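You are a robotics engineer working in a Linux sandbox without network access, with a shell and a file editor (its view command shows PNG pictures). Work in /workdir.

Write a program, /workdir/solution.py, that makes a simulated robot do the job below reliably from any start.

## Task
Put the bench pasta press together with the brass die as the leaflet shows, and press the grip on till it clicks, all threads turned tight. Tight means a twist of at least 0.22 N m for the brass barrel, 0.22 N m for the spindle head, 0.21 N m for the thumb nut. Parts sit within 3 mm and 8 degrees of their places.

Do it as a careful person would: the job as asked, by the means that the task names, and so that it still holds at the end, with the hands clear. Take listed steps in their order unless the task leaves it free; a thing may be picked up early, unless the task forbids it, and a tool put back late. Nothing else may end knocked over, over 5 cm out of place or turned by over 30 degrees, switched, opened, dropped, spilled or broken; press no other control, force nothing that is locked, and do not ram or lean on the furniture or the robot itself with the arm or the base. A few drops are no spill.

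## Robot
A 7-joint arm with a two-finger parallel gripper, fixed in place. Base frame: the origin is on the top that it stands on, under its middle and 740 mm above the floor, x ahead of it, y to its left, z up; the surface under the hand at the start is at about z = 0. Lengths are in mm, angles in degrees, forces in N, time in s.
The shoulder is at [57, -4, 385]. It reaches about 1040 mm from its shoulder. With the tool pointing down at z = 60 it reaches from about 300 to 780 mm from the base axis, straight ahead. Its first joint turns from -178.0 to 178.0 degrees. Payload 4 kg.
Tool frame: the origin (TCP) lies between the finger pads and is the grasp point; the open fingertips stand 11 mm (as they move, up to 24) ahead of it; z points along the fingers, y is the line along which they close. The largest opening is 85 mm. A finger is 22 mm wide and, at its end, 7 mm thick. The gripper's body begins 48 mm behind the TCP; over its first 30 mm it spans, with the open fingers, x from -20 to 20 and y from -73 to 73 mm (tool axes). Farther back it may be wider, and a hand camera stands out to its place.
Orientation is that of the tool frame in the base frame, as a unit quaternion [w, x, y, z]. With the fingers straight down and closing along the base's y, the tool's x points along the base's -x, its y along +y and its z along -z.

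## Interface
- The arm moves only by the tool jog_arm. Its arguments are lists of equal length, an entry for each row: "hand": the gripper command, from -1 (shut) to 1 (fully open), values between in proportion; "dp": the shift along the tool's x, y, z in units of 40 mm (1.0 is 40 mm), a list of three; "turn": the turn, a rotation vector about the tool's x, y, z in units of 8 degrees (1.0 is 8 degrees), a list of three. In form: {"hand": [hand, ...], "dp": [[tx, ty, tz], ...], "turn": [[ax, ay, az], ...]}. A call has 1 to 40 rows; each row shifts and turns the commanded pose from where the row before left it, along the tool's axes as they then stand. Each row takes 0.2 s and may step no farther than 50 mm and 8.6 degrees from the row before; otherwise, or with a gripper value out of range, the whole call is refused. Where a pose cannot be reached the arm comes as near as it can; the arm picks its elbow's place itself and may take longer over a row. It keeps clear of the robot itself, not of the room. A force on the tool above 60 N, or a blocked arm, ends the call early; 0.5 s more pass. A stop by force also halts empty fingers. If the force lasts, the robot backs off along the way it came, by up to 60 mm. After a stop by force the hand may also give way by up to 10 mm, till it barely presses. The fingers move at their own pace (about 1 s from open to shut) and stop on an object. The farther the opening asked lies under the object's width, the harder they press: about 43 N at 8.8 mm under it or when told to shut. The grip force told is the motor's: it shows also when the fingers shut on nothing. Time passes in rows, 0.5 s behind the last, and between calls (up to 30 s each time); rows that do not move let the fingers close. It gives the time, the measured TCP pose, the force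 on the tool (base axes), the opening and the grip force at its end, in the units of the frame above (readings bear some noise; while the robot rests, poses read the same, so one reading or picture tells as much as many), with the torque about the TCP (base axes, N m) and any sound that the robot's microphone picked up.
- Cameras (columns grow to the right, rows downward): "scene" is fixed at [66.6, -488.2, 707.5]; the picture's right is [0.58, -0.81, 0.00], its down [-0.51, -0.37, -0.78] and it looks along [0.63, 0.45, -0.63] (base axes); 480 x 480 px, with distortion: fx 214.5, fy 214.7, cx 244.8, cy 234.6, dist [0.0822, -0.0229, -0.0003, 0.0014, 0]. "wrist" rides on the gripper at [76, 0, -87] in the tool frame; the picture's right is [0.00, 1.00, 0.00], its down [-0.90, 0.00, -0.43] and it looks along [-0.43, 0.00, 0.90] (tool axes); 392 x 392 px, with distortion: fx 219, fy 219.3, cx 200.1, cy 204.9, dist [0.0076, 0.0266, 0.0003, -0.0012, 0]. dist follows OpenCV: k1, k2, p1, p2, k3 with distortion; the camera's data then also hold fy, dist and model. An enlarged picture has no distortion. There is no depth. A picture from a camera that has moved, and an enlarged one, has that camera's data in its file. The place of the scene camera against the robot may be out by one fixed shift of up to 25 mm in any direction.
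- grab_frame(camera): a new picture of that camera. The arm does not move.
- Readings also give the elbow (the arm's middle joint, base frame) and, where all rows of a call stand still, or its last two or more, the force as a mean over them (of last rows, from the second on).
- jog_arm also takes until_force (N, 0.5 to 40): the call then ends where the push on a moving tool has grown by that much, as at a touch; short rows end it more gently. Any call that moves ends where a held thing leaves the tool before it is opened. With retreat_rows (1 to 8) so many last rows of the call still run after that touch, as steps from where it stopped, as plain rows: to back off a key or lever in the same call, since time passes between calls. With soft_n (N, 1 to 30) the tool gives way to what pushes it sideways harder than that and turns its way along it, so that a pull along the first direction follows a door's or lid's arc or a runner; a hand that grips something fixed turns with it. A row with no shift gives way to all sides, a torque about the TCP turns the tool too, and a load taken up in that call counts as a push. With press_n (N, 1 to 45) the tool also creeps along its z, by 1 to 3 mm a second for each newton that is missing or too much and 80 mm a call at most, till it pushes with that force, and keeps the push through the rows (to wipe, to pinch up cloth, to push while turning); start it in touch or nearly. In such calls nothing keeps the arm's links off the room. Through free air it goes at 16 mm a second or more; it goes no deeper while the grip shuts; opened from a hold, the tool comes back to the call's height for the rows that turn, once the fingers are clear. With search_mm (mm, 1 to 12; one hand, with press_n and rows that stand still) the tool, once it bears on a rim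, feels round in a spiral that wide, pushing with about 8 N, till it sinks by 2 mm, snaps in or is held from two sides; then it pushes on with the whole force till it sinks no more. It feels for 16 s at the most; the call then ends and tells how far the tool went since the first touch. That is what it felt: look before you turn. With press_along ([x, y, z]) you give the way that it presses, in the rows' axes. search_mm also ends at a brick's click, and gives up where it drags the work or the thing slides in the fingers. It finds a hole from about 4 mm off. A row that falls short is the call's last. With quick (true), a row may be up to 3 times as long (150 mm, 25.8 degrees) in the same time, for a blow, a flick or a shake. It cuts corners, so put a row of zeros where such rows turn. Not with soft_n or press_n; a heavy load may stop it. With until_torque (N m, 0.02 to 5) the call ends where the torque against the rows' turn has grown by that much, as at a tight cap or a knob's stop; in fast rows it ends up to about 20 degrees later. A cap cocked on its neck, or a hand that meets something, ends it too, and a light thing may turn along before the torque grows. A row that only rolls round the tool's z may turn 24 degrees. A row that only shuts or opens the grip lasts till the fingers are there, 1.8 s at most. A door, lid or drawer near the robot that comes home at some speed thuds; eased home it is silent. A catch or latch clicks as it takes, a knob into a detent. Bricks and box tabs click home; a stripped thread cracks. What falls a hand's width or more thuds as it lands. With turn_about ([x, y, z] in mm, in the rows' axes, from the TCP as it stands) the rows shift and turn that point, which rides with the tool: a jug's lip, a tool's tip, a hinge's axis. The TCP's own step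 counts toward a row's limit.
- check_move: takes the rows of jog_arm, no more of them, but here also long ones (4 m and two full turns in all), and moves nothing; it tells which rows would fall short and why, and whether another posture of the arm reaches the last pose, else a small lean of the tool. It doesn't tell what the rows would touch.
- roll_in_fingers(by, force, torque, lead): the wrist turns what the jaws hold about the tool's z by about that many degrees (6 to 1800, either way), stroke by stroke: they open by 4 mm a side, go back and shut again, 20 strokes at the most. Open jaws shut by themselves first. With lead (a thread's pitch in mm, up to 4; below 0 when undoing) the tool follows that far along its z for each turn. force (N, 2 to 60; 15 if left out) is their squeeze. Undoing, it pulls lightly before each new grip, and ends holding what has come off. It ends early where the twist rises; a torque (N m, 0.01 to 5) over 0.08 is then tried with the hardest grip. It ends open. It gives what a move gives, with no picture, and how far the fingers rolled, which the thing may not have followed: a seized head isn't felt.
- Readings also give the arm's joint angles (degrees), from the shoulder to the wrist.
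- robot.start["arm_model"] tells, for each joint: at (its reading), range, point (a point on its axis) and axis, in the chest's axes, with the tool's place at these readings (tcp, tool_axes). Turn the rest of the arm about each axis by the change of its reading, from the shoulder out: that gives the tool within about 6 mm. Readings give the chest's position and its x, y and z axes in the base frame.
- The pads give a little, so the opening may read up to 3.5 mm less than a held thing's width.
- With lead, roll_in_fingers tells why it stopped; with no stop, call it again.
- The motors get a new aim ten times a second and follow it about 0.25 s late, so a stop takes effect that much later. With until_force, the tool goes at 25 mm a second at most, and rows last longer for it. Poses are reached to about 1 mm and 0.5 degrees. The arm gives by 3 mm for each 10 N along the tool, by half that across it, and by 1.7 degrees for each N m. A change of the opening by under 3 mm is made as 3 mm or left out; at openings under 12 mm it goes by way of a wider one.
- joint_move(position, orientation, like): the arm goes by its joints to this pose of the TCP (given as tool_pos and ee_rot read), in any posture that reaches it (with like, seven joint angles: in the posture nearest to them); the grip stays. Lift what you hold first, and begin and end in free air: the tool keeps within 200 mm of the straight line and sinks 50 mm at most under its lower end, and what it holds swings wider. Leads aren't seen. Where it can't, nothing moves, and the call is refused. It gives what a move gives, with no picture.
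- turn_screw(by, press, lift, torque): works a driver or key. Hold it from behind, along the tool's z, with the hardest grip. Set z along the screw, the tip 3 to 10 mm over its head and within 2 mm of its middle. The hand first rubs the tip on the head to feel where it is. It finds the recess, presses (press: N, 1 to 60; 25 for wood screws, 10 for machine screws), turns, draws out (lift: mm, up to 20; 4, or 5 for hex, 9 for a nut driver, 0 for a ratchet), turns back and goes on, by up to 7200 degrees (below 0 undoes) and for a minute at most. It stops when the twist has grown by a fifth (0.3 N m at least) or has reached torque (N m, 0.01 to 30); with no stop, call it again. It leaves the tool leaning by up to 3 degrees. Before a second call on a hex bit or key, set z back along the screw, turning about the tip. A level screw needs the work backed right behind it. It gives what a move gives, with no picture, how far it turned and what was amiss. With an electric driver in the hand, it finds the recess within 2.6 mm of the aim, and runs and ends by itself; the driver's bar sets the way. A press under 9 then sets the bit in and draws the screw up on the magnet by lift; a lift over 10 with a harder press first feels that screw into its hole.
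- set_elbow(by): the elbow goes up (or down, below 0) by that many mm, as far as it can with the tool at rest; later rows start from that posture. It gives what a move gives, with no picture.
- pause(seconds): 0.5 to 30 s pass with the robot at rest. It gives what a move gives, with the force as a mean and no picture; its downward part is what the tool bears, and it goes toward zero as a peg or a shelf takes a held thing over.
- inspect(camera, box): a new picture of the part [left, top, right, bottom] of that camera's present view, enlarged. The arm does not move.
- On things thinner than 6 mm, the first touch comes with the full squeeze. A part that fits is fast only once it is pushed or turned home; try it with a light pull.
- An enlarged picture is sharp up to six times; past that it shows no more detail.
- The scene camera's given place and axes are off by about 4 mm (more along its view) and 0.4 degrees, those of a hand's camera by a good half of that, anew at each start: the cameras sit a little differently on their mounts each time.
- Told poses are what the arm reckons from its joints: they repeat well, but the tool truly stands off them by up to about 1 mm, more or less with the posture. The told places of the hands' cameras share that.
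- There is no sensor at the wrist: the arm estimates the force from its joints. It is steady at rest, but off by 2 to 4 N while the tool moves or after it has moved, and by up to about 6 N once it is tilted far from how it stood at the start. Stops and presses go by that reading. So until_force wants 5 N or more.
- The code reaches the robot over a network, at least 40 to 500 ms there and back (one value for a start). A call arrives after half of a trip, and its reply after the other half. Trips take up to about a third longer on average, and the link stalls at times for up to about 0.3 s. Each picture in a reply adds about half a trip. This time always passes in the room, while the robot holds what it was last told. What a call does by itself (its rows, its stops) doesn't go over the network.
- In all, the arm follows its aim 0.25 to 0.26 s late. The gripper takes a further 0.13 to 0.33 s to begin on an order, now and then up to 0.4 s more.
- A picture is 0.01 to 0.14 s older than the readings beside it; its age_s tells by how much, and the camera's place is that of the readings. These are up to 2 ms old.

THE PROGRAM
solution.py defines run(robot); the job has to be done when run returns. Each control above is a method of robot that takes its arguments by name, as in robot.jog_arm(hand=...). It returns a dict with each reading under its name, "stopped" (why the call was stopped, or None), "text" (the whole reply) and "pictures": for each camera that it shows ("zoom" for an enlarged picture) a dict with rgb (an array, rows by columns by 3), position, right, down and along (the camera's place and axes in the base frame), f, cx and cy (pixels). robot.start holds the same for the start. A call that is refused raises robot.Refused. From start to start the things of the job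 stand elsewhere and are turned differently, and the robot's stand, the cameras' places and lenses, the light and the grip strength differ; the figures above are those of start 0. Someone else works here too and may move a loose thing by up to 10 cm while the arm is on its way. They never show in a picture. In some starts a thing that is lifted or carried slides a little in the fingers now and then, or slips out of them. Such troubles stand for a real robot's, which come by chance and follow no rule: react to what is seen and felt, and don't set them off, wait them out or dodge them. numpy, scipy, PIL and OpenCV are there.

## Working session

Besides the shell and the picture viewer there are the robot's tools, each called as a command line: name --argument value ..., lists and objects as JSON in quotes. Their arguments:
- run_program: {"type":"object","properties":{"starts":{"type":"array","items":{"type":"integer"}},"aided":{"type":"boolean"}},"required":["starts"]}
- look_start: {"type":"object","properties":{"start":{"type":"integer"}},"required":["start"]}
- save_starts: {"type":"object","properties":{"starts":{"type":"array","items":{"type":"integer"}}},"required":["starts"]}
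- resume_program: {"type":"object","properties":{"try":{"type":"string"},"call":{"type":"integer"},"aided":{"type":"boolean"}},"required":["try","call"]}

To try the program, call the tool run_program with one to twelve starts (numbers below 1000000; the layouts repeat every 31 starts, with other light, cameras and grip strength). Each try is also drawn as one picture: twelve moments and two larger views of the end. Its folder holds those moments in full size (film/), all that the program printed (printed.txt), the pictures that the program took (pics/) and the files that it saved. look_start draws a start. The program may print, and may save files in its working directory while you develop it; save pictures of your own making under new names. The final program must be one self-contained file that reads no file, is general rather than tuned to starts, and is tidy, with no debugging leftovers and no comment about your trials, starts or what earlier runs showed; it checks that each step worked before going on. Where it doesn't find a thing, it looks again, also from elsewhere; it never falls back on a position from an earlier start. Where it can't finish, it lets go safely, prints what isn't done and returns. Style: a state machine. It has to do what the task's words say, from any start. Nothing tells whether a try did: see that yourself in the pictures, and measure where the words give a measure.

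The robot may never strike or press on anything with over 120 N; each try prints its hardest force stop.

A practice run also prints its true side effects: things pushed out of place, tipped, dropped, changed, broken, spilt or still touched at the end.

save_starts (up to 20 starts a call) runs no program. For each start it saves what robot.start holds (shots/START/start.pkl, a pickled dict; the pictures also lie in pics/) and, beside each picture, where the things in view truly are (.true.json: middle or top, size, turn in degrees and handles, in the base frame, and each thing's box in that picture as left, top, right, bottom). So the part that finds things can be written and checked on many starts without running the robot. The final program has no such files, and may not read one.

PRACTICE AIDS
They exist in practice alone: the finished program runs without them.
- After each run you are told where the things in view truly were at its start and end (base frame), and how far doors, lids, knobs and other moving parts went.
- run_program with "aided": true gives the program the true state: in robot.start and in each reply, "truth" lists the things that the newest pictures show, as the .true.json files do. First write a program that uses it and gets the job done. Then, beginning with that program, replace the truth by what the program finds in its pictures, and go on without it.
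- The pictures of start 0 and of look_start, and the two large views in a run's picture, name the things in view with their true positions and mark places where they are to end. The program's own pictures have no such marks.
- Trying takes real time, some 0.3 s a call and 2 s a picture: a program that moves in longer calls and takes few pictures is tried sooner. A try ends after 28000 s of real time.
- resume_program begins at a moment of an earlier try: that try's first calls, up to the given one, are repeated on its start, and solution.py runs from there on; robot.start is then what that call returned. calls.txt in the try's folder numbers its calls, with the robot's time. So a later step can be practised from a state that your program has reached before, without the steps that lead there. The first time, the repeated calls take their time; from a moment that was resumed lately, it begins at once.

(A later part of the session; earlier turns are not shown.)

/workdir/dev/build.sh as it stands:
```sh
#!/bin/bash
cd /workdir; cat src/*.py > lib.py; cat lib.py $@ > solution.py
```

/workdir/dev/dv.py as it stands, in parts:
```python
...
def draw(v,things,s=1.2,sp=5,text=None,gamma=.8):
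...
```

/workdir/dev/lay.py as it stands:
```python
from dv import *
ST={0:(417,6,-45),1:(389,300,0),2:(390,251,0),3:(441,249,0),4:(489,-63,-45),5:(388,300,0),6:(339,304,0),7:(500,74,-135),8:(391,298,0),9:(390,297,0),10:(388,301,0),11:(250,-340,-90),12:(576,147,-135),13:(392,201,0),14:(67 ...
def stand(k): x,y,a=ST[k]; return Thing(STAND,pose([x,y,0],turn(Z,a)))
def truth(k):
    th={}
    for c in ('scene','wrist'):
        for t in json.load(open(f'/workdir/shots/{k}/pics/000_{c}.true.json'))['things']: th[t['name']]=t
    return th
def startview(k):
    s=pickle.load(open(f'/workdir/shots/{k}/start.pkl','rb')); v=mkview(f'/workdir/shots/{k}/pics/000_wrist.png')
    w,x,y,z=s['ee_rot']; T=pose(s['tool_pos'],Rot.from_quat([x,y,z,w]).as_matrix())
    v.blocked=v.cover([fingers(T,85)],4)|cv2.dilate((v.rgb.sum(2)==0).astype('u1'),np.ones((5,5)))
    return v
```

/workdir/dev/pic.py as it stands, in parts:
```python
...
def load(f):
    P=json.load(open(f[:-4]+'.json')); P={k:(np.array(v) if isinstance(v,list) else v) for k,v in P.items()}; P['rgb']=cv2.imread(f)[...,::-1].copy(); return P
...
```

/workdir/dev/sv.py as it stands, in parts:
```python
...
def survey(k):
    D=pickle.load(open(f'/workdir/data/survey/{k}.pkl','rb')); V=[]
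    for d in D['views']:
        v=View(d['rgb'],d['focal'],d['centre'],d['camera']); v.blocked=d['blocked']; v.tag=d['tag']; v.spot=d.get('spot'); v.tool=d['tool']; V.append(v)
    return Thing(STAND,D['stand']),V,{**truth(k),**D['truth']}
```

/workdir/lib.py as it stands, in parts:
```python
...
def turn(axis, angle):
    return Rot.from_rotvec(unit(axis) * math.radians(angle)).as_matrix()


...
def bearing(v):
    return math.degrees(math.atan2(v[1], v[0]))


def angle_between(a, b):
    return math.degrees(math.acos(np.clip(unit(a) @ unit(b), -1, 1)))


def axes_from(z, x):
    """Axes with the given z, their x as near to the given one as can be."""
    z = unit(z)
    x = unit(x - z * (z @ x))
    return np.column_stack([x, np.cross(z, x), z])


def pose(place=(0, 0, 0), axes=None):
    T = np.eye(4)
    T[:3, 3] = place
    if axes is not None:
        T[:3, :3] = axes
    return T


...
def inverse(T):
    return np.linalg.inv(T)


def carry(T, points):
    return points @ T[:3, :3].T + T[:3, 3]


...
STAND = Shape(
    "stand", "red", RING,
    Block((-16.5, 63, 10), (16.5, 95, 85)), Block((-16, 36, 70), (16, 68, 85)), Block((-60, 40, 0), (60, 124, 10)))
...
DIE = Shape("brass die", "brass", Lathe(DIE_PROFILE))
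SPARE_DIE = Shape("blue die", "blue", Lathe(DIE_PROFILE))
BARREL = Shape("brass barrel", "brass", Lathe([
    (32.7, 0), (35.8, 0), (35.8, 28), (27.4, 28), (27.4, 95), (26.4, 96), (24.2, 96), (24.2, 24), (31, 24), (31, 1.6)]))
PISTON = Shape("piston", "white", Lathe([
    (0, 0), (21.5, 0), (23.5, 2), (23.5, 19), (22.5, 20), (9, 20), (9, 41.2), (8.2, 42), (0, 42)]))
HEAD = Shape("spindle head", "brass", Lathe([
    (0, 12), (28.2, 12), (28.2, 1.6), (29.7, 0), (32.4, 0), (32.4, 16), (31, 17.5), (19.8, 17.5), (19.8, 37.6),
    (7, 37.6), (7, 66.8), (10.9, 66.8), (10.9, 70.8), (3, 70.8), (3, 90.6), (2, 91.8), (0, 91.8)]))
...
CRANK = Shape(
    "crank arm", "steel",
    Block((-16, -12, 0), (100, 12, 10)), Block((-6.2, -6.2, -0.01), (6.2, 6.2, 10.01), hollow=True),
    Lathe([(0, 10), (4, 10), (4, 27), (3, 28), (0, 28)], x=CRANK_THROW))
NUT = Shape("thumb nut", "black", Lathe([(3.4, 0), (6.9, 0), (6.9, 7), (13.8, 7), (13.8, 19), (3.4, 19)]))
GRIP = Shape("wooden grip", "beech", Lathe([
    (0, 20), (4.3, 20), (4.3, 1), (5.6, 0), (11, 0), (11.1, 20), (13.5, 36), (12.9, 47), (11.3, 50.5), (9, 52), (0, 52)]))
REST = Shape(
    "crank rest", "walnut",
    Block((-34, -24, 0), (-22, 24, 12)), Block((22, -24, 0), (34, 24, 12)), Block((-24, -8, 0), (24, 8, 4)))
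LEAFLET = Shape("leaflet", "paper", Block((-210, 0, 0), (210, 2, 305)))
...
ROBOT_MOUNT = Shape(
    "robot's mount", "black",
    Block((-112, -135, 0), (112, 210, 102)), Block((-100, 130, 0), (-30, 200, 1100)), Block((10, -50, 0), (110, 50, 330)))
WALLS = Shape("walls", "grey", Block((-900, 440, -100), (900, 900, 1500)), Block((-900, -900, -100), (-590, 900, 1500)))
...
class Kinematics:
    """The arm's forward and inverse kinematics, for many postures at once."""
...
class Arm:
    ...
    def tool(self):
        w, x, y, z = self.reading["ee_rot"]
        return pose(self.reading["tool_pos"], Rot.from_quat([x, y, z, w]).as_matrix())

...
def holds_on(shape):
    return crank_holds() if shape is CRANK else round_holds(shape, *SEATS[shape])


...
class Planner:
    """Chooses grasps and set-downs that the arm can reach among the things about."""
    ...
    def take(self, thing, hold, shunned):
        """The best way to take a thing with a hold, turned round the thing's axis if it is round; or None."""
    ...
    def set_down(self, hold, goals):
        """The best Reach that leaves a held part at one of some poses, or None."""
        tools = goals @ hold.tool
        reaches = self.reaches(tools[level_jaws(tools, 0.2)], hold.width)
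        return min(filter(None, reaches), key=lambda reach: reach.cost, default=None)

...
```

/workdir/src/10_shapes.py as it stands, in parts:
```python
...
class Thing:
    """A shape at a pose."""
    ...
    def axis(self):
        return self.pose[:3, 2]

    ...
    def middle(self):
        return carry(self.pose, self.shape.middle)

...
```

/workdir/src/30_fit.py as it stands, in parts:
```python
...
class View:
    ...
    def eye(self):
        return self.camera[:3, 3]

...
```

```bash
cd /workdir; cat src/60_plan.py; cat tmp/pl.py; cat dev/t_survey.py
```

```text
# ---------------------------------------------------------------- planning grasps

STAND_OFF = 55.0
LIFT = 30.0
DOWN = axes_from(-Z, -X)


@dataclass(eq=False)
class Hold:
    """The tool's pose in a part's frame, with the width between the pads."""

    tool: np.ndarray
    width: float
    cost: float = 0.0

    def spun(self, angle):
        return Hold(pose(axes=turn(Z, angle)) @ self.tool, self.width, self.cost)

    def depths(self, points):
        """How far inside the outline of the pads some points of the part lie."""
        x, _, z = carry(inverse(self.tool), points).T
        behind = fingertip(self.width) - z
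        return np.min([PAD_WIDTH / 2 - np.abs(x), behind, PAD_LENGTH - behind], axis=0)


def hold_at(point, width, bite, pitch=0.0):
    """The hold with a point `bite` behind the fingertips, the tool leaning by `pitch` from the part's axis."""
    axes = turn(Y, pitch) @ DOWN
    return Hold(pose(point - axes[:, 2] * (fingertip(width) - bite), axes), width)


def clear_of_part(shape, holds):
    """Those of some holds of one width in which the hand touches the part with the pads alone."""
    if not holds:
        return []
    part, width = [Thing(shape, pose(Z * 1000))], holds[0].width
    tools = part[0].pose @ np.array([hold.tool for hold in holds])
    free = hand_room(tools, width + 4, part) > 1
    for back in (0, 15, 30):
        free &= hand_room(tools @ pose(-Z * back), min(width + 12, WIDEST), part) > 3
    return [hold for hold, ok in zip(holds, free) if ok]


def round_holds(shape, seats, balance):
    """The sound holds on a round part; a seat is a stretch (low, high, width) that the pads can bear on."""
    holds = []
    for low, high, width in seats:
        line = np.arange(low + 0.5, high)[:, None] * Z
        for pitch in range(-130, 131, 10):
            for bite in (2, 5, 8, 12, 17):
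                found = []
                for height in np.linspace(low + 2, high - 2, max(4, int(high - low) // 4)):
                    hold = hold_at(Z * height, width, bite, pitch)
                    depths = hold.depths(line)
                    contact = line[depths > 0.5, 2]
                    if len(contact) >= 7 and depths.max() >= 4:
                        hold.cost = 12 / len(contact) + 3 / depths.max() + abs(contact.mean() - balance) / 60
                        found.append(hold)
                found = clear_of_part(shape, found)
                if found:
                    holds += dict.fromkeys([min(found, key=lambda hold: hold.cost), found[len(found) // 2], found[-1]])
    return holds


def crank_holds():
    """The sound holds across the crank's width; near its hole they bear a push best."""
    flank = np.array([(x, 0, z) for x in range(-15, 100, 2) for z in (1, 3, 5, 7, 9)], float)
    holds = []
    for x in (18, 30, 44, 60):
        for pitch in range(-180, 180, 15):
            for bite in (2, 4, 7):
                hold = hold_at(np.array([x, 0, 5]), 24, bite, pitch)
                area = 4 * np.count_nonzero(hold.depths(flank) >= 0)
                for side, doubt in ((0, 0), (180, 0.3)):
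                    holds.append(Hold(hold.tool @ pose(axes=turn(Z, side)), 24, 100 / area + x / 50 + doubt))
    return clear_of_part(CRANK, holds)


# For each round part: the stretches that the pads can bear on, and the height of its centre of weight.
SEATS = {
    DIE: ([(6, 17.5, 53)], 10), BARREL: ([(28, 96, 54.8)], 38), PISTON: ([(20, 42, 18), (2, 19, 47)], 25),
    HEAD: ([(17.5, 37.6, 39), (0, 16, 64.8)], 24), NUT: ([(7, 19, 27.6)], 12), GRIP: ([(30, 50, 26.5)], 30)}


@cache
def holds_on(shape):
    return crank_holds() if shape is CRANK else round_holds(shape, *SEATS[shape])


@dataclass
class Reach:
    """A way to take hold of a thing or to let go of it."""

    tool: np.ndarray
    posture: np.ndarray
    opening: float
    cost: float


@dataclass
class Transfer:
    """How a part is taken so that it can be set down again."""

    hold: Hold
    take: Reach
    cost: float


def lean_cost(tools):
    """Nothing for a tool that points down, one for a level one."""
    return (1 + tools[..., 2, 2]) ** 2


def level_jaws(tools, slope):
    return np.abs(tools[..., 2, 1]) < slope


class Planner:
    """Chooses grasps and set-downs that the arm can reach among the things about."""

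    def __init__(self, model, things):
        self.model, self.things = model, things

    def reaches(self, tools, width):
        """For each tool pose the best Reach, or None; the hand must be able to back out of it and to rise from it."""
        result = [None] * len(tools)
        live = np.flatnonzero(hand_room(tools, width, []) > 3.5)
        room, opening = np.full(len(live), -np.inf), np.zeros(len(live))
        for wide in np.minimum(width + np.array([22, 11]), WIDEST):
            tight = np.flatnonzero(room < 6)
            at = tools[live[tight]]
            ways = [at, at @ pose(-Z * STAND_OFF / 2), at @ pose(-Z * STAND_OFF), pose(Z * LIFT) @ at]
            free = np.min([hand_room(way, wide, self.things, table=False) for way in ways], axis=0)
            better = (hand_room(at, wide, []) > 3.5) & (free > room[tight] + 1)
            room[tight[better]], opening[tight[better]] = free[better], wide
        live, opening, room = live[room > 2], opening[room > 2], room[room > 2]
        q, index = self.model.postures(tools[live])
        if not len(q):
            return result
        at = tools[live][index]
        strain = self.model.strain(q)
        for way in (at @ pose(-Z * STAND_OFF), pose(Z * LIFT) @ at):
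            moved, good = self.model.polish(q, way[:, :3, 3], way[:, :3, :3], 3)
            good &= self.model.margin(moved).min(1) > 4
            strain = np.where(good, np.maximum(strain, self.model.strain(moved)), np.inf)
        strain[(arm_room(self.model, q, self.things) < 15) | (self_room(self.model, q) < 30)] = np.inf
        cost = strain + 1.5 * np.maximum(1 - room[index] / 14, 0) ** 2 + 0.3 * (opening[index] < width + 15)
        for k in np.argsort(-cost):
            if np.isfinite(cost[k]):
                result[live[index[k]]] = Reach(at[k], q[k], opening[index[k]], cost[k] + lean_cost(at[k]))
        return result

    def take(self, thing, hold, shunned):
        """The best way to take a thing with a hold, turned round the thing's axis if it is round; or None."""
        spins = [hold] if thing.shape is CRANK else [hold.spun(angle) for angle in range(0, 360, 15)]
        tools = thing.pose @ np.array([spun.tool for spun in spins])
        usable = np.flatnonzero(level_jaws(tools, 0.45) & (tools[:, 2, 2] < -0.1))
        found = [(spins[k], reach) for k, reach in zip(usable, self.reaches(tools[usable], hold.width)) if reach]
        for _, reach in found:
            alike = [np.linalg.norm(reach.tool[:3, 3] - tool[:3, 3]) < 12 and abs(reach.tool[:3, 1] @ tool[:3, 1]) > 0.9
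                     for tool in shunned]
            reach.cost += hold.cost + 3 * reach.tool[2, 1] ** 2 + 2 * sum(alike)
        return min(found, key=lambda entry: entry[1].cost, default=None)

    def set_down(self, hold, goals):
        """The best Reach that leaves a held part at one of some poses, or None."""
        tools = goals @ hold.tool
        reaches = self.reaches(tools[level_jaws(tools, 0.2)], hold.width)
        return min(filter(None, reaches), key=lambda reach: reach.cost, default=None)

    def transfer(self, thing, goals, shunned=(), patience=60):
        """The cheapest Transfer found that takes a thing to one of some poses, or None."""
        spins = np.array([pose(axes=turn(Z, angle)) for angle in range(0, 1 if thing.shape is CRANK else 360, 15)])

        def least_lean(poses, hold):
            tools = (poses @ hold.tool).reshape(-1, 4, 4)
            tools = tools[level_jaws(tools, 0.45)]
            tools = tools[np.argsort(lean_cost(tools), kind="stable")[:24:3]]
            free = hand_room(tools, min(hold.width + 11, WIDEST), self.things) > 2
            return lean_cost(tools[free]).min(initial=np.inf)

        holds = holds_on(thing.shape)
        bounds = [hold.cost + least_lean(thing.pose @ spins, hold) + least_lean(goals, hold) for hold in holds]
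        best = None
        for k in np.argsort(bounds)[:patience]:
            if bounds[k] >= (best.cost - 0.3 if best else np.inf):
                break
            taken = self.take(thing, holds[k], shunned)
            leave = taken and self.set_down(taken[0], goals)
            if leave and (best is None or taken[1].cost + leave.cost < best.cost):
                best = Transfer(*taken, taken[1].cost + leave.cost)
        return best


def viewpoints(point, distance, slant):
    """Tool poses whose camera sees a point clear of the fingers, with how far each is from the distance and slant asked."""
    tools, misses = [], []
    for side in range(0, 360, 30):
        for lean in (-50, -38, -25, -12, 0, 12, 25, 38, 50):
            for aside in (2, 13, 24):
                for far in (distance, distance + 70, distance + 160):
                    axes = turn(Z, side) @ turn(Y, aside - lean) @ DOWN
                    eye = point + far * turn(Z, side) @ turn(Y, -lean) @ Z
                    tools.append(pose(eye - axes @ CAMERA_PLACE, axes))
                    misses.append(abs(abs(lean) - slant) / 12 + (far - distance) / 80 + abs(aside - 13) / 60)
    return np.array(tools), np.array(misses)


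import sys; sys.path[:0]=['/workdir/dev']
from lay import *
W=pickle.load(open('/workdir/data/worlds.pkl','rb'))
SH={s.name:s for s in (STAND,LEAFLET,DIE,SPARE_DIE,BARREL,PISTON,HEAD,CRANK,NUT,GRIP,REST)}
ST_=[(DIE,95.5,94),(BARREL,96,90),(PISTON,160,112),(HEAD,179.3,173.4),(CRANK,244.3,244.3),(NUT,259.6,254.3),(GRIP,256.3,254.3)]
for k in list(W)[int(sys.argv[1])::2]:
    m=Kinematics(pickle.load(open(f'/workdir/shots/{k}/start.pkl','rb'))); w={SH[n]:Thing(SH[n],p) for n,p in W[k].items()}; S=w[STAND].pose
    fix=[Thing(ROBOT_MOUNT,np.eye(4)),Thing(WALLS,S)]; out=[]; t0=time.time()
    for sh,rest,home in ST_:
        t=w.pop(sh); c=X*88*(sh is GRIP)
        if sh is not CRANK and abs(t.axis[2])<.9: t.pose[:3,:3]=axes_from(t.axis,Z)
        tr=Planner(m,fix+list(w.values())).transfer(t,np.array([S@pose(c+Z*rest,turn(Z,a)) for a in range(0,1 if sh is CRANK else 360,15)]))
        out.append('%s/%d/%d'%(round(tr.cost,1),angle_between(tr.take.tool[:3,2],-Z),angle_between(tr.hold.tool[:3,2],-Z)) if tr else 'NONE')
        w[sh]=Thing(sh,S@pose(c+Z*home))
    print(k,*out,round(time.time()-t0),flush=True)
np.set_printoptions(precision=2,suppress=True,linewidth=200)
import pickle,time
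def run(robot):
    a=Arm(robot); t0=time.time(); W=[Thing(ROBOT_MOUNT,np.eye(4))]; D={'views':[]}
    def keep(tag,v,**k): D['views'].append(dict(tag=tag,rgb=v.rgb,focal=v.focal,centre=v.centre,camera=v.camera,blocked=v.blocked,tool=a.tool,**k)); return v
    def go(goals):
        goals=np.array(goals).reshape(-1,4,4); q,i=a.model.postures(goals); r=Router(a.model,W,a.opening)
        for k in np.argsort(a.model.effort(q,a.joints))[:4]:
            st=r.route(a.joints,q[k])
            if st: a.follow(st); return
        raise Setback('no way')
    def find():
        v=keep('start',a.picture())
        for p in spots(v,redness(v),70,50,.08)[:3]:
            c=keep('startzoom',a.picture(p,170)); sc=Scan(c,p,2.2,redness(c))
            (s,t),=sc.best(STAND,resting(STAND),p,50,range(0,360,10),1); s,t=sc.slide(t,10)
            r=fit([t],[c],pose(t.middle),[8,8,0,0,0,8],5); print('stand',s,r.score,t.place)
            if s>.65 and r.score>.5: return t.moved(r.motion)
    st=find()
    if st is None:
        p=a.tool[:3,3]; q,_=a.model.postures(pose([p[0],p[1],450],axes_from(-Z,p)),(0,)); q=q[np.argmin(a.model.strain(q))]
        for k in (90,-30,-150):
            q[6]=k; a.follow([q.copy()]); st=find()
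            if st: break
    W+=[st,Thing(WALLS,st.pose)]; yaw=bearing(st.pose[:3,1])
    def down(h,face): return pose(st.place+Z*h,axes_from(-Z,-heading(face)))
    V=[]
    def station(h):
        q,_=a.model.postures(pose(st.place+Z*h,axes_from(-Z,st.place)),(0,)); return q[np.argmin(a.model.strain(q))]
    def spin(h,j):
        q=station(h); q[6]=j; a.follow(Router(a.model,W,a.opening).route(a.joints,q))
    sg=np.sign(a.joints[6])
    for h,j in ((470,135),(470,-15),(170,-15),(170,-135),(170,105)):
        spin(h,sg*j); V.append(keep('cal',a.picture(st.place+Z*95,55 if h<200 else 70)))
    r=fit([st],V,pose(st.place+Z*90),[8,8,0,0,0,3],5,camera_slack=(3,.4)); a.mount_error=r.camera; st=st.moved(r.motion); W[1]=st
    print('CAL',r.score,r.camera[:3,3],st.place,time.time()-t0); D['stand']=st.pose; D['mount_error']=r.camera
    truth={}
    q=station(470); j0=wrap(q[6]+bearing(st.place)+180-yaw,120)+np.array([120,0,-120])*sg
    for f,j in enumerate(np.clip(j0,-168,168)):
        spin(470,j); print('face',wrap(bearing(-a.tool[:3,0])-yaw)); v=keep('over',a.picture()); 
        for t in robot.grab_frame(camera='wrist').get('truth',[]): truth[t['name']]=t
        hide=[st,W[0]]
        if 'leaflet' in truth:
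            t=truth['leaflet']; R=turn(Z,t['yaw'])@turn(X,-36); hide.append(Thing(LEAFLET,pose(np.array(t['centre'])-R@LEAFLET.middle,R)))
        odd=oddness(v)*(v.cover(hide,3)==0)
        n=0
        for p in spots(v,odd,26,15,.08):
            u=carry(inverse(st.pose),p)
            if abs(u[0])<560 and -390<u[1]<330 and n<14 and (f==0 or n<9):
                keep('spot',a.picture(p,85),spot=p); n+=1
    D['truth']=truth; pickle.dump(D,open('survey.pkl','wb')); print('time',time.time()-t0)
```

```bash
cd /workdir; cat dev/t_common.py dev/t_res.py dev/dv.py dev/sv.py; ls dev data tmp runs | head -150
```

```text
np.set_printoptions(precision=2,suppress=True,linewidth=200)
def ax(az,tilt): return axes_from(heading(az)*math.sin(math.radians(tilt))+Z*math.cos(math.radians(tilt)),heading(az+90))
def at(s,c,R): return Thing(s,pose(np.array(c)-R@s.middle,R))
I3=np.eye(3)
class X1:
    def __init__(s,robot):
        s.a=Arm(robot)
        s.W={t.shape:t for t in [Thing(STAND,pose([389.4,300,0])),at(DIE,[282,270,9],I3),at(PISTON,[148,403,21],I3),at(NUT,[641,144,9.5],I3),at(CRANK,[541,183,14],turn(Z,-12)),at(BARREL,[353,91.5,32.6],ax(-157,97.3)),at(HEAD,[494,320,19.3],ax(62,111.5)),at(GRIP,[749.5,199,12.5],ax(-35,86)),at(REST,[608,217,6],turn(Z,8)),
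           at(LEAFLET,[370,574,133],turn(Z,-4)@turn(X,-36)),Thing(ROBOT_MOUNT,np.eye(4))]}
        s.held=None
    def go(s,goals,need=5):
        a=s.a; goals=np.array(goals).reshape(-1,4,4)
        q,i=a.model.postures(goals); r=Router(a.model,list(s.W.values()),a.opening,s.held)
        ok=r.room(q)>need; q,i=q[ok],i[ok]
        for k in np.argsort(a.model.strain(q)+np.abs(q-a.joints).max(1)/200)[:4]:
            st=r.route(a.joints,q[k])
            if st:
                try: a.follow(st)
                except Setback as e: print('REFUSED',e); continue
                return i[k]
        raise Setback('no way')
    def calibrate(s):
        a=s.a; V=[]; st=s.W[STAND]
        for h,yaws in ((340,(60,240)),(170,(240,120,0))):
            for yaw in yaws:
                s.go(pose(st.place+Z*h,axes_from(-Z,heading(yaw+170)))); V.append(a.picture(st.place+Z*95,55 if h<200 else 70))
        r=fit([st],V,pose(st.place+Z*90),[5,5,0,0,0,2],4,camera_slack=(3,.4)); a.mount_error=r.camera; s.W[STAND]=st.moved(r.motion)
        print('CAL',r.score,r.camera.round(5).tolist(),s.W[STAND].place)
    def pick(s,shape,G,w,opening):
        a=s.a; t=s.W[shape]; a.set_opening(opening)
        G=np.array(G).reshape(-1,4,4); k=s.go(t.pose@G@pose(-Z*60)); G=G[k]
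        v=a.picture(t.middle,shape.radius*1.2); r=fit([t],[v],pose(t.middle),[4,4,.3,0,0,5],2.5); t=t.moved(r.motion); print('seen',shape.name,r.score,t.middle)
        a.glide(t.pose@G@pose(-Z*25)); a.glide(t.pose@G,25,until_force=10); a.set_opening(w-12); del s.W[shape]
        s.held=t.moved(inverse(a.tool)); a.glide(pose(Z*40)@a.aim); s.inhand()
    def inhand(s,v=None):
        a=s.a; t=s.held.moved(a.tool); v=v or a.picture(t.middle,t.shape.radius*1.3)
        r=fit([t],[v],pose(t.middle,a.tool[:3,:3]),[3,1,3,1,4,2],2); t=t.moved(r.motion); s.held=t.moved(inverse(a.tool)); print('inhand',round(r.score,2),s.held.place,s.held.axis*57.3); return t
def hold(h,pitch,bite,w,roll=0):
    R=turn(Z,roll)@turn(Y,pitch)@axes_from(-Z,-X)
    return pose(Z*h-R[:,2]*(fingertip(w)-bite),R)
SEATS={BARREL:([(28,96,54.8)],38),HEAD:([(17.5,37.6,39),(0,16,64.8)],24),GRIP:([(30,50,26.5)],30)}
def plan_up(model,W,shape,spot):
    t=W[shape]; t.pose[:3,:3]=axes_from(t.axis,Z)
    P=Planner(model,[v for k,v in W.items() if k is not shape])
    H=round_holds(shape,*SEATS[shape]); T=P.takes(t,H,[-20,-10,0,10,20,160,170,180,190,200])
    tr=P.transfer(T,np.array([pose(spot,turn(Z,k)) for k in range(0,360,15)]))
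    print(shape.name,len(H),len(T),tr and (tr.cost,tr.hold.width,tr.hold.cost,tr.hold.tool[:3,3],angle_between(tr.hold.tool[:3,2],-Z),angle_between(tr.take.tool[:3,2],-Z),tr.take.posture,tr.take.opening))
    return tr
def standup(x,shape,spot):
    a=x.a; tr=plan_up(a.model,x.W,shape,spot); w=tr.hold.width
    x.pick(shape,[tr.hold.tool],w,tr.take.opening)
    goals=[pose(spot,turn(Z,k))@inverse(x.held.pose) for k in range(0,360,15)]
    k=x.go([pose(Z*30)@tr.goal@inverse(x.held.pose)]); t=x.inhand()
    goal=pose(spot,axes_from(Z,t.pose[:3,0]))@inverse(x.held.pose)
    a.glide(pose(Z*8)@goal); a.glide(pose(-Z*5)@goal,10,until_force=6); print('set at',x.held.moved(a.tool).place)
    a.set_opening(min(85,w+24)); a.glide(a.aim@pose(-Z*70)); x.W[shape]=Thing(shape,pose(spot)); x.held=None
def hover(x,stack,top,gapz=15,yaws=range(0,360,30)):
    a=x.a
    k=x.go([pose(top+Z*gapz,turn(Z,k))@inverse(x.held.pose) for k in yaws],-2)
    v=a.picture(top+Z*(gapz/2+x.held.shape.height/4),max(45,x.held.shape.radius*1.3)); t=x.inhand(v)
    r=fit(stack,[v],pose(top),[2,2,.7,0,0,0],1.5,hiders=[t]); top2=carry(r.motion,top); print('target',round(r.score,2),top2,top2-top)
    return pose(top2,axes_from(Z,t.pose[:3,0]))@inverse(x.held.pose)
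def plan_mount(x,shape,place):
    t=x.W[shape]; t.pose[:3,:3]=axes_from(t.axis,Z)
    P=Planner(x.a.model,[v for k,v in x.W.items() if k is not shape])
    H=round_holds(shape,*SEATS[shape]); T=P.takes(t,H,[-20,-10,0,10,20,160,170,180,190,200])
    tr=P.transfer(T,np.array([pose(place,turn(Z,k)) for k in range(0,360,15)]))
    print(shape.name,len(H),len(T),tr and (tr.cost,tr.hold.width,tr.hold.cost,tr.hold.tool[:3,3],tr.hold.tool[2,:3],angle_between(tr.hold.tool[:3,2],-Z),angle_between(tr.take.tool[:3,2],-Z),tr.take.posture,tr.take.opening))
    return tr
def direct(x,shape,stack,top,depth):
    a=x.a; tr=plan_mount(x,shape,top); w=tr.hold.width
    x.pick(shape,[tr.hold.tool],w,tr.take.opening)
    g=hover(x,stack,top,yaws=[bearing(tr.goal[:3,0])])
    a.glide(pose(Z*4)@g); a.glide(pose(-Z*depth)@g,15,until_force=8); print('AT',x.held.moved(a.tool).place-top)
    a.jog(np.zeros((4,6)),press_n=8,press_along=(-a.tool[2,:3]).tolist()); print('AT',x.held.moved(a.tool).place-top)
    t=x.inhand(); print('AT',t.place-top,t.axis*57.3)
    a.set_opening(min(85,w+22)); x.held=None; a.glide(a.aim@pose(-Z*70))
    return look(x,Thing(shape,pose([top[0],top[1],t.place[2]])),stack)
def look(x,t,stack):
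    v=x.a.picture(t.middle-Z*10,t.shape.radius*1.2+10); r=fit([t],[v],pose(t.middle),[1,1,3,1,1,0],2); t=t.moved(r.motion); x.W[t.shape]=t
    r2=fit(stack,[v],pose(t.place),[1,1,1,0,0,0],1,hiders=[t])
    print('LOOK',t.shape.name,round(r.score,2),t.place,t.axis*57.3,'stack',round(r2.score,2),carry(r2.motion,t.place)-t.place); return t
def topgrasp(x,t,h,bite,w):
    a=x.a; G=[pose(t.place,turn(Z,k))@hold_at(Z*h,w,bite).tool for k in range(0,360,30)]
    k=x.go([pose(Z*55)@g for g in G]); a.glide(G[k],until_force=10)
import pickle
def resumed(robot):
    now=robot.start; robot.start=pickle.load(open('/workdir/shots/1/start.pkl','rb')); x=X1(robot); a=x.a
    a.call('pause',seconds=.5); a.aim=a.tool; a.asked_opening=a.opening
    a.mount_error=np.array([[1.0, 0.00247, 2e-05, -1.04914], [-0.00247, 0.99999, 0.0047, 2.10747], [-1e-05, -0.0047, 0.99999, 2.16179], [0.0, 0.0, 0.0, 1.0]])
    a.mount_error[:3,:3]=Rot.from_matrix(a.mount_error[:3,:3]).as_matrix()
    c=np.array([389.5,299.8,0]); x.W[STAND]=Thing(STAND,pose(c)); x.W[DIE]=Thing(DIE,pose(c+Z*94)); x.W[BARREL]=Thing(BARREL,pose(c+Z*90))
    return x,a,c
import sys,glob,json,time,pickle; sys.path[:0]=['/workdir','/workdir/dev']
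from pic import load,mont
from lib import *
np.set_printoptions(precision=2,suppress=True,linewidth=160)
def mkview(P,corr=np.eye(4)):
    if isinstance(P,str): P=load(P)
    rgb=P['rgb']
    if 'dist' in P:
        K=np.array([[P['f'],0,P['cx']-.5],[0,P['fy'],P['cy']-.5],[0,0,1]]); K2=K.copy(); K2[1,1]=P['f']; rgb=cv2.undistort(rgb,K,np.array(P['dist']),None,K2)
    R=Rot.from_matrix(np.column_stack([P['right'],P['down'],P['along']])).as_matrix()
    return View(rgb,P['f'],(P['cx']-.5,P['cy']-.5),pose(P['position'],R)@corr)
def draw(v,things,s=1.2,sp=5,text=None,gamma=.8):
    im=cv2.resize((255*(v.rgb[...,::-1]/255.)**gamma).astype('u1'),None,fx=s,fy=s,interpolation=cv2.INTER_CUBIC)
    for g in things:
        g=g if isinstance(g,list) else [g]
        _,px,_=v.trace(g,sp/v.scale(g[-1].middle))
        for p in ((px+.5)*s-.5): cv2.circle(im,tuple(np.round(p*8).astype(int)),6,(0,255,0),-1,cv2.LINE_AA,3)
    if text: cv2.putText(im,text,(3,14),0,.45,(0,255,255),1)
    return im
from lay import *
KS=sorted(int(f.split('/')[-1][:-4]) for f in glob.glob('/workdir/data/survey/*.pkl'))
def survey(k):
    D=pickle.load(open(f'/workdir/data/survey/{k}.pkl','rb')); V=[]
    for d in D['views']:
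        v=View(d['rgb'],d['focal'],d['centre'],d['camera']); v.blocked=d['blocked']; v.tag=d['tag']; v.spot=d.get('spot'); v.tool=d['tool']; V.append(v)
    return Thing(STAND,D['stand']),V,{**truth(k),**D['truth']}
data:
ck
hand
leaflets.pkl
meas1
sq
survey
worlds.pkl

dev:
base.py
build.sh
dv.py
kin.py
lay.py
log.sh
meas.py
meas2.py
meas3.py
mont.py
pic.py
sv.py
t_collect.py
t_common.py
t_jm.py
t_m1.py
t_m2.py
t_m3.py
t_m4.py
t_m5.py
t_m6.py
t_m7.py
t_m8.py
t_m9.py
t_res.py
t_survey.py
views.py

runs:
018_start1
019_start1
020_start1
021_start1
022_start1
023_start1
024_start1
025_start1
026_start1
027_start1

tmp:
an.py
ck.py
corr.npy
fm.py
lf.py
m.png
m1.png
meas.pkl
mkworld.py
odd.py
pl.py
r1.pkl
r2.pkl
rec.py
sp.py
sq.py
st.py
tune0.png
tune1.png
tune2.png
tune3.png
tune4.png
tune5.png
tune6.png
tune7.png
tune8.png
un.py
```

```bash
cd /workdir; cat dev/lay.py dev/log.sh; cat tmp/rec.py; cat tmp/mkworld.py; cat runs/027_start1/log.txt | tail -8 | cut -c1-600; ls runs/027_start1; cat dev/t_m9.py
```

```text
from dv import *
ST={0:(417,6,-45),1:(389,300,0),2:(390,251,0),3:(441,249,0),4:(489,-63,-45),5:(388,300,0),6:(339,304,0),7:(500,74,-135),8:(391,298,0),9:(390,297,0),10:(388,301,0),11:(250,-340,-90),12:(576,147,-135),13:(392,201,0),14:(67,487,45),16:(388,202,0),17:(421,-138,-45),18:(459,146,180),19:(392,249,0),20:(345,8,-45),21:(486,-66,-45),22:(390,300,0),23:(486,-62,-45),24:(455,-31,-45),25:(417,6,-45),27:(391,301,0),28:(288,302,0),30:(512,192,180)}
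def stand(k): x,y,a=ST[k]; return Thing(STAND,pose([x,y,0],turn(Z,a)))
def truth(k):
    th={}
    for c in ('scene','wrist'):
        for t in json.load(open(f'/workdir/shots/{k}/pics/000_{c}.true.json'))['things']: th[t['name']]=t
    return th
def startview(k):
    s=pickle.load(open(f'/workdir/shots/{k}/start.pkl','rb')); v=mkview(f'/workdir/shots/{k}/pics/000_wrist.png')
    w,x,y,z=s['ee_rot']; T=pose(s['tool_pos'],Rot.from_quat([x,y,z,w]).as_matrix())
    v.blocked=v.cover([fingers(T,85)],4)|cv2.dilate((v.rgb.sum(2)==0).astype('u1'),np.ones((5,5)))
    return v
#!/bin/bash
d=${2:-$(ls -d /workdir/runs/* | tail -1)}; echo $d; grep -v '>> joint_move' $d/printed.txt | sed -E "s/, 'stopped in row [0-9]+': \"[^\"]*\"//; s/the force on the tool changed by as much as was asked; the commanded pose now lies on the row's line, as far along as the tool got/FORCE/; s/\{\} \[\]$//; s/'mean force'/mf/" | grep -v '^>> jog_arm {} [^{]*$' | cut -c1-${W:-520} | tail -n ${1:-40}
import sys; sys.path[:0]=['/workdir/dev','/workdir/tmp']
from sp import *
out=[]
for k in KS[int(sys.argv[3])::2]:
    st,V,T=survey(k)
    for n,v in enumerate(V):
        if v.tag!='spot': continue
        t0=time.time(); v.blocked=v.blocked|v.cover(fixtures(st,k),4)
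        if not v.shows(v.project(v.spot[None]),v.blocked)[0]: continue
        import lib; lib.STATS=[]
        r=recognise(v,v.spot,list(LIES),list(LIES) if sys.argv[2]=='u' else ())
        o=dict(k=k,n=n,near=min((np.linalg.norm(v.spot[:2]-t['centre'][:2]),q) for q,t in T.items()),time=time.time()-t0,name=None)
        if r:
            t,f=r; name=t.shape.name; tt=T.get(name)
            o.update(name=name,f=f.score,e=f.evidence,pose=t.pose,d=np.linalg.norm(t.middle-tt['centre']) if tt else -1,tilt=angle_between(t.axis,Z),ttilt=tt and tt['tilt'],dyaw=tt and wrap(bearing(t.pose[:3,0])-tt['yaw']))
        o['all']=[(t.shape.name,np.linalg.norm(t.middle-T[t.shape.name]['centre']) if t.shape.name in T else -1,angle_between(t.axis,Z),*x) for t,*x in lib.STATS]; out.append(o)
pickle.dump(out,open(sys.argv[1],'wb'))
import sys; sys.path[:0]=['/workdir/dev','/workdir/tmp']
from sp import *
O=pickle.load(open('/workdir/tmp/r1.pkl','rb'))+pickle.load(open('/workdir/tmp/r2.pkl','rb'))
W={}
for k in KS:
    st,V,T=survey(k); w={'stand':st.pose,'leaflet':LF[k]}
    for o in sorted([o for o in O if o['k']==k and o['name']],key=lambda o:-o['d']): w[o['name']]=o['pose']
    if 'crank rest' in T: t=T['crank rest']; w['crank rest']=pose([*t['centre'][:2],0],turn(Z,t['yaw']))
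    W[k]=w
pickle.dump(W,open('/workdir/data/worlds.pkl','wb'))
>> jog_arm {} 3 650.0 [390.0, 300.2, 289.3] [0.1, 0.5, 0.1] [-0.15, 0.17, -0.25] 27.1 35.9 [61, 26, 26, 97, -13, 59, -66] {'mean force': [0.05, 0.61, -0.12]} []
>> jog_arm {} 3 651.3 [390.0, 300.2, 289.3] [-1.0, 1.9, -0.4] [-0.29, 0.02, -0.19] 27.1 36.2 [60, 26, 26, 97, -12, 59, -64] {'mean force': [-0.95, 1.94, -0.26]} []
>> jog_arm {} 3 652.6 [390.0, 300.1, 289.3] [-0.4, 0.1, -1.2] [0.09, 0.1, -0.14] 27.1 35.7 [60, 26, 25, 97, -12, 59, -62] {'mean force': [-0.26, 0.37, -1.26]} []
>> jog_arm {} 3 653.8 [390.0, 300.1, 289.3] [-0.5, 0.9, -0.9] [0.0, -0.03, -0.21] 27.1 35.6 [60, 26, 25, 97, -12, 59, -60] {'mean force': [-0.6, 0.85, -0.9]} []
>> jog_arm {} 3 655.1 [390.0, 300.1, 289.3] [-0.1, 1.8, -0.6] [-0.2, 0.01, -0.1] 27.1 36.2 [59, 26, 24, 97, -12, 59, -58] {'mean force': [-0.08, 1.8, -0.54]} []
>> jog_arm {} 3 656.4 [390.0, 300.1, 289.3] [-0.4, 0.7, 0.1] [-0.08, 0.06, -0.14] 27.1 35.8 [59, 26, 24, 97, -11, 59, -57] {'mean force': [-0.74, 0.93, 0.14]} []
>> jog_arm {} 3 657.6 [390.0, 300.1, 289.3] [-1.7, 0.0, 1.2] [-0.05, -0.08, -0.14] 27.1 35.7 [58, 26, 23, 97, -11, 59, -55] {'mean force': [-1.66, 0.12, 1.13]} []
>> jog_arm {} 3 658.9 [390.0, 300.1, 289.3] [-0.2, -0.3, -0.5] [-0.04, 0.11, -0.15] 27.1 35.4 [58, 26, 22, 97, -11, 59, -53] {'mean force': [-0.18, -0.23, -0.4]} []
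calls.txt
film
film.png
log.txt
pics
printed.txt
solution.py
def run(robot):
    x,a,c=resumed(robot)
    def show(tag):
        T={t['name']:t for t in robot.grab_frame(camera='wrist')['truth']}
        print(tag,[T[n]['yaw'] if n in T else None for n in ('brass barrel','spindle head','thumb nut')],a.reading['torque'][2],round(bearing(a.tool[:3,0]),1))
    def step(d): a.jog([[0,0,0,0,0,d],[0]*6,[0]*6])
    for i in range(2): step(3); show('free')
    a.set_opening(0); show('shut')
    for i in range(9): step(2); show('cw')
    for i in range(9): step(-2); show('ccw')
```

```bash
cd /workdir; dev/build.sh; cat > tmp/pl2.py <<'E'
import sys; sys.path[:0]=['/workdir/dev']
from lay import *
W=pickle.load(open('/workdir/data/worlds.pkl','rb'))
SH={s.name:s for s in (STAND,LEAFLET,DIE,SPARE_DIE,BARREL,PISTON,HEAD,CRANK,NUT,GRIP,REST)}
ST_=[(DIE,95.5,94),(BARREL,96,90),(PISTON,160,112),(HEAD,179.3,173.4),(CRANK,244.3,244.3),(NUT,259.6,254.3),(GRIP,256.3,254.3)]
for k,bad in ((0,HEAD),(8,HEAD),(15,HEAD),(18,HEAD),(26,HEAD),(4,CRANK),(18,CRANK),(7,BARREL),(15,GRIP)):
    m=Kinematics(pickle.load(open(f'/workdir/shots/{k}/start.pkl','rb'))); w={SH[n]:Thing(SH[n],p) for n,p in W[k].items()}; S=w[STAND].pose
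    fix=[Thing(ROBOT_MOUNT,np.eye(4)),Thing(WALLS,S)]; out=[]; t0=time.time()
    for sh,rest,home in ST_:
        t=w.pop(sh); c=X*88*(sh is GRIP)
        if sh is not CRANK and abs(t.axis[2])<.9: t.pose[:3,:3]=axes_from(t.axis,Z)
        if sh is bad:
            P=Planner(m,fix+list(w.values())); goals=np.array([S@pose(c+Z*rest,turn(Z,a)) for a in range(0,1 if sh is CRANK else 360,15)])
            H=holds_on(sh); tk=[P.take(t,h,()) for h in H]; sd=[a and P.set_down(a[0],goals) for a in tk]
            print(k,sh.name,'at',t.middle.round(),'r',np.linalg.norm(t.middle[:2]).round(),'axis',t.axis,'in stand',carry(inverse(S),t.middle).round(),'stand r',np.linalg.norm(S[:2,3]).round(),'holds',len(H),'takes',sum(a is not None for a in tk),'both',sum(a is not None for a in sd),round(time.time()-t0))
            print('   near',[(o.shape.name,round(np.linalg.norm((o.middle-t.middle)[:2]))) for o in w.values() if np.linalg.norm((o.middle-t.middle)[:2])<140])
            print('   takes',sorted({(int(angle_between(a[0].tool[:3,2],-Z)),int(a[0].width),int(angle_between(a[1].tool[:3,2],-Z))) for a in tk if a})[:14])
            print('   both',sorted({(round(a[1].cost+b.cost,1),int(angle_between(a[0].tool[:3,2],-Z)),int(a[0].width),int(angle_between(a[1].tool[:3,2],-Z))) for a,b in zip(tk,sd) if b})[:6])
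        w[sh]=Thing(sh,S@pose(c+Z*home))
E
python tmp/pl2.py
```

```text
0 spindle head at [777. -36.  19.] r 778.0 axis [ 0.91  0.21 -0.37] in stand [283. 227.  19.] stand r 417.0 holds 393 takes 92 both 40 3
   near []
   takes [(100, 64, 18), (109, 64, 1), (119, 64, 8), (130, 64, 18)]
   both [(np.float64(3.3), 109, 64, 1), (np.float64(3.4), 109, 64, 1), (np.float64(3.5), 109, 64, 1), (np.float64(3.6), 109, 64, 1), (np.float64(3.7), 109, 64, 1), (np.float64(3.8), 109, 64, 1)]
8 spindle head at [763. 222.  19.] r 794.0 axis [ 0.79  0.49 -0.37] in stand [372. -79.  19.] stand r 492.0 holds 393 takes 80 both 28 3
   near []
   takes [(109, 64, 1), (109, 64, 14), (119, 64, 8), (130, 64, 18)]
   both [(np.float64(3.5), 109, 64, 1), (np.float64(3.5), 109, 64, 14), (np.float64(3.6), 109, 64, 1), (np.float64(3.6), 109, 64, 14), (np.float64(3.7), 109, 64, 1), (np.float64(3.7), 109, 64, 14)]
15 spindle head at [536. 292.  19.] r 611.0 axis [ 0.84  0.4  -0.37] in stand [146.  -9.  19.] stand r 493.0 holds 393 takes 160 both 108 5
   near [('crank rest', 95)]
   takes [(80, 64, 34), (89, 39, 21), (89, 39, 26), (89, 64, 21), (89, 64, 26), (100, 39, 11), (100, 64, 11), (109, 64, 1), (109, 64, 14), (119, 64, 8), (119, 64, 15), (130, 64, 22)]
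   both [(np.float64(2.6), 80, 64, 34), (np.float64(2.6), 89, 39, 21), (np.float64(2.6), 89, 64, 21), (np.float64(2.7), 80, 64, 34), (np.float64(2.7), 89, 39, 21), (np.float64(2.7), 89, 64, 21)]
18 spindle head at [505. 332.  19.] r 604.0 axis [ 0.49  0.79 -0.37] in stand [ -43. -184.   19.] stand r 483.0 holds 393 takes 168 both 116 5
   near []
   takes [(80, 39, 31), (80, 39, 34), (80, 64, 31), (80, 64, 34), (89, 39, 21), (89, 64, 21), (100, 39, 11), (100, 64, 11), (109, 64, 1), (119, 64, 8), (119, 64, 15), (130, 64, 18), (130, 64, 22)]
   both [(np.float64(2.2), 80, 64, 31), (np.float64(2.3), 80, 64, 31), (np.float64(2.4), 80, 39, 34), (np.float64(2.4), 80, 64, 31), (np.float64(2.5), 80, 39, 34), (np.float64(2.5), 80, 64, 31)]
26 spindle head at [732. 289.  19.] r 787.0 axis [ 0.91  0.17 -0.37] in stand [392.  40.  19.] stand r 421.0 holds 393 takes 80 both 28 3
   near []
   takes [(109, 64, 1), (119, 64, 8), (130, 64, 18)]
   both [(np.float64(3.4), 109, 64, 1), (np.float64(3.5), 109, 64, 1), (np.float64(3.6), 109, 64, 1), (np.float64(3.7), 109, 64, 1), (np.float64(3.8), 109, 64, 1), (np.float64(3.9), 109, 64, 1)]
4 crank arm at [573.  53.  14.] r 576.0 axis [-0. -0.  1.] in stand [-21. 143.  14.] stand r 492.0 holds 490 takes 0 both 0 2
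   near [('stand', 104)]
   takes []
   both []
18 crank arm at [537.  36.  14.] r 539.0 axis [-0.  0.  1.] in stand [-79. 112.  14.] stand r 483.0 holds 490 takes 0 both 0 2
   near [('stand', 106), ('brass die', 137), ('brass barrel', 137), ('piston', 137), ('spindle head', 137)]
   takes []
   both []
7 brass barrel at [711. 195.  33.] r 737.0 axis [ 0.8   0.58 -0.13] in stand [-231.   63.   33.] stand r 508.0 holds 375 takes 118 both 50 4
   near [('piston', 117)]
   takes [(89, 54, 7), (89, 54, 16), (100, 54, 2), (109, 54, 12), (119, 54, 22), (130, 54, 32)]
   both [(np.float64(2.3), 89, 54, 16), (np.float64(2.4), 89, 54, 16), (np.float64(2.4), 100, 54, 2), (np.float64(2.5), 100, 54, 2), (np.float64(2.6), 89, 54, 7), (np.float64(2.6), 89, 54, 16)]
15 wooden grip at [703. 334.  13.] r 778.0 axis [0.89 0.45 0.07] in stand [312.  32.  13.] stand r 493.0 holds 323 takes 40 both 40 2
   near []
   takes [(89, 26, 3), (100, 26, 13), (100, 26, 20), (109, 26, 23), (119, 26, 33)]
   both [(np.float64(2.5), 89, 26, 3), (np.float64(2.6), 100, 26, 13), (np.float64(2.7), 89, 26, 3), (np.float64(2.8), 100, 26, 13), (np.float64(3.0), 100, 26, 13), (np.float64(3.1), 89, 26, 3)]
```

```bash
cd /workdir; cat > tmp/pl3.py <<'E'
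import sys; sys.path[:0]=['/workdir/dev']
from sv import *
W=pickle.load(open('/workdir/data/worlds.pkl','rb'))
ims=[]
for k in (4,18):
    st,V,T=survey(k); c=Thing(CRANK,W[k]['crank arm']); u=inverse(st.pose)@c.pose
    print(k,u[:3,3],bearing(u[:3,0]),T['crank arm']['tilt'],T['crank arm']['centre'],carry(inverse(st.pose),Thing(LEAFLET,W[k]['leaflet']).place),bearing((inverse(st.pose)@W[k]['leaflet'])[:3,0]))
    v=min([v for v in V if v.tag=='spot'],key=lambda v:np.linalg.norm(v.spot-c.middle))
    ims.append(draw(v,[st,c],1.5))
cv2.imwrite('/workdir/tmp/m.png',np.hstack(ims))
E
python tmp/pl3.py; cat layouts.txt | head -40 | cut -c1-260
```

```text
4 [ 20.97 146.43   0.  ] -175.03299211601433 0 [574.0, 52.0, 14.0] [-48.3  212.     0.97] 2.644070282868175
18 [-77.51  69.74  -0.  ] 91.85770374637495 0 [538.0, 35.0, 14.0] [-61.14 206.93   0.97] -2.4023822881088774
--- 0 [529.5, -4.9, 355.5] [0.0, 0.0, 1.0, 0.0] [-36.5, 38.5, -64.4, 83.5, 34.8, 79.7, 150.9] [  66.6 -488.2  707.5] [ 0.6319  0.4507 -0.6305] 214.5 219.0
    brass barrel [257.0, 31.0, 33.0] [72.0, 72.0, 96.0] 158.0 97 
    brass die [373.0, -124.0, 9.0] [53.0, 53.0, 18.0] -12.0 0 
    crank arm [700.0, -289.0, 14.0] [116.0, 24.0, 28.0] 49.0 0 
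    crank rest [500.0, -196.0, 6.0] [68.0, 48.0, 12.0] -45.0 0 
    leaflet [531.0, 257.0, 133.0] [420.0, 193.0, 265.0] -29.0 0 
    piston [317.0, 188.0, 21.0] [47.0, 47.0, 42.0] -28.0 0 
    spindle head [777.0, -35.0, 19.0] [65.0, 65.0, 92.0] 13.0 111 
    thumb nut [520.0, -112.0, 10.0] [28.0, 28.0, 19.0] 83.0 0 
    wooden grip [663.0, -211.0, 13.0] [27.0, 27.0, 52.0] 138.0 86 
--- 1 [248.6, 431.2, 373.3] [0.0, 0.0, 1.0, 0.0] [62.6, 23.8, -5.5, 82.4, 2.3, 73.9, 111.7] [ 405.4 -481.   706.7] [ 0.2075  0.7218 -0.6603] 233.1 219.0
    blue die [120.0, 210.0, 9.0] [53.0, 53.0, 18.0] 0.0 0 
    brass barrel [354.0, 92.0, 33.0] [72.0, 72.0, 96.0] -157.0 97 
    brass die [282.0, 270.0, 9.0] [53.0, 53.0, 18.0] -134.0 0 
    crank arm [541.0, 183.0, 14.0] [116.0, 24.0, 28.0] -12.0 0 
    leaflet [370.0, 574.0, 133.0] [420.0, 193.0, 265.0] -4.0 0 
    piston [148.0, 403.0, 21.0] [47.0, 47.0, 42.0] -80.0 0 
    spindle head [495.0, 321.0, 19.0] [65.0, 65.0, 92.0] 27.0 111 
    thumb nut [641.0, 144.0, 10.0] [28.0, 28.0, 19.0] -93.0 0 
    wooden grip [750.0, 199.0, 13.0] [27.0, 27.0, 52.0] 145.0 86 
--- 2 [344.4, 296.7, 286.6] [-0.001, 0.0, 1.0, 0.0] [39.8, 21.9, -8.4, 103.3, 3.7, 55.1, 130.3] [397.4 486.5 541.7] [-0.0984 -0.5141 -0.8521] 199.0 219.0
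    blue die [120.0, 160.0, 9.0] [53.0, 53.0, 18.0] 0.0 0 
    brass barrel [510.0, 308.0, 33.0] [72.0, 72.0, 96.0] 147.0 97 
    brass die [250.0, 256.0, 9.0] [53.0, 53.0, 18.0] 158.0 0 
    crank arm [643.0, 146.0, 26.0] [116.0, 24.0, 28.0] 145.0 0 
    crank rest [633.0, 166.0, 6.0] [68.0, 48.0, 12.0] -31.0 0 
    leaflet [336.0, 533.0, 133.0] [420.0, 193.0, 265.0] 7.0 0 
    piston [87.0, 347.0, 21.0] [47.0, 47.0, 42.0] 13.0 0 
    spindle head [477.0, 105.0, 19.0] [65.0, 65.0, 92.0] -86.0 111 
    thumb nut [674.0, 281.0, 10.0] [28.0, 28.0, 19.0] 123.0 0 
    wooden grip [613.0, 420.0, 13.0] [27.0, 27.0, 52.0] 147.0 86 
--- 3 [412.4, 270.4, 318.4] [0.0, 0.0, 1.0, 0.0] [24.6, 24.4, -18.4, 93.7, 8.4, 63.2, 134.8] [225.9 486.1 702.6] [ 0.2238 -0.5302 -0.8178] 185.9 219.0
    blue die [170.0, 160.0, 9.0] [53.0, 53.0, 18.0] 0.0 0 
    brass barrel [470.0, 208.0, 33.0] [72.0, 72.0, 96.0] 127.0 97 
    brass die [287.0, 303.0, 9.0] [53.0, 53.0, 18.0] -22.0 0 
    crank arm [759.0, 103.0, 14.0] [116.0, 24.0, 28.0] -63.0 0 
    crank rest [642.0, 165.0, 6.0] [68.0, 48.0, 12.0] 0.0 0 
    leaflet [356.0, 560.0, 133.0] [420.0, 193.0, 265.0] 2.0 0 
    piston [120.0, 325.0, 21.0] [47.0, 47.0, 42.0] -11.0 0 
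    spindle head [555.0, 392.0, 19.0] [65.0, 65.0, 92.0] 122.0 111 
```

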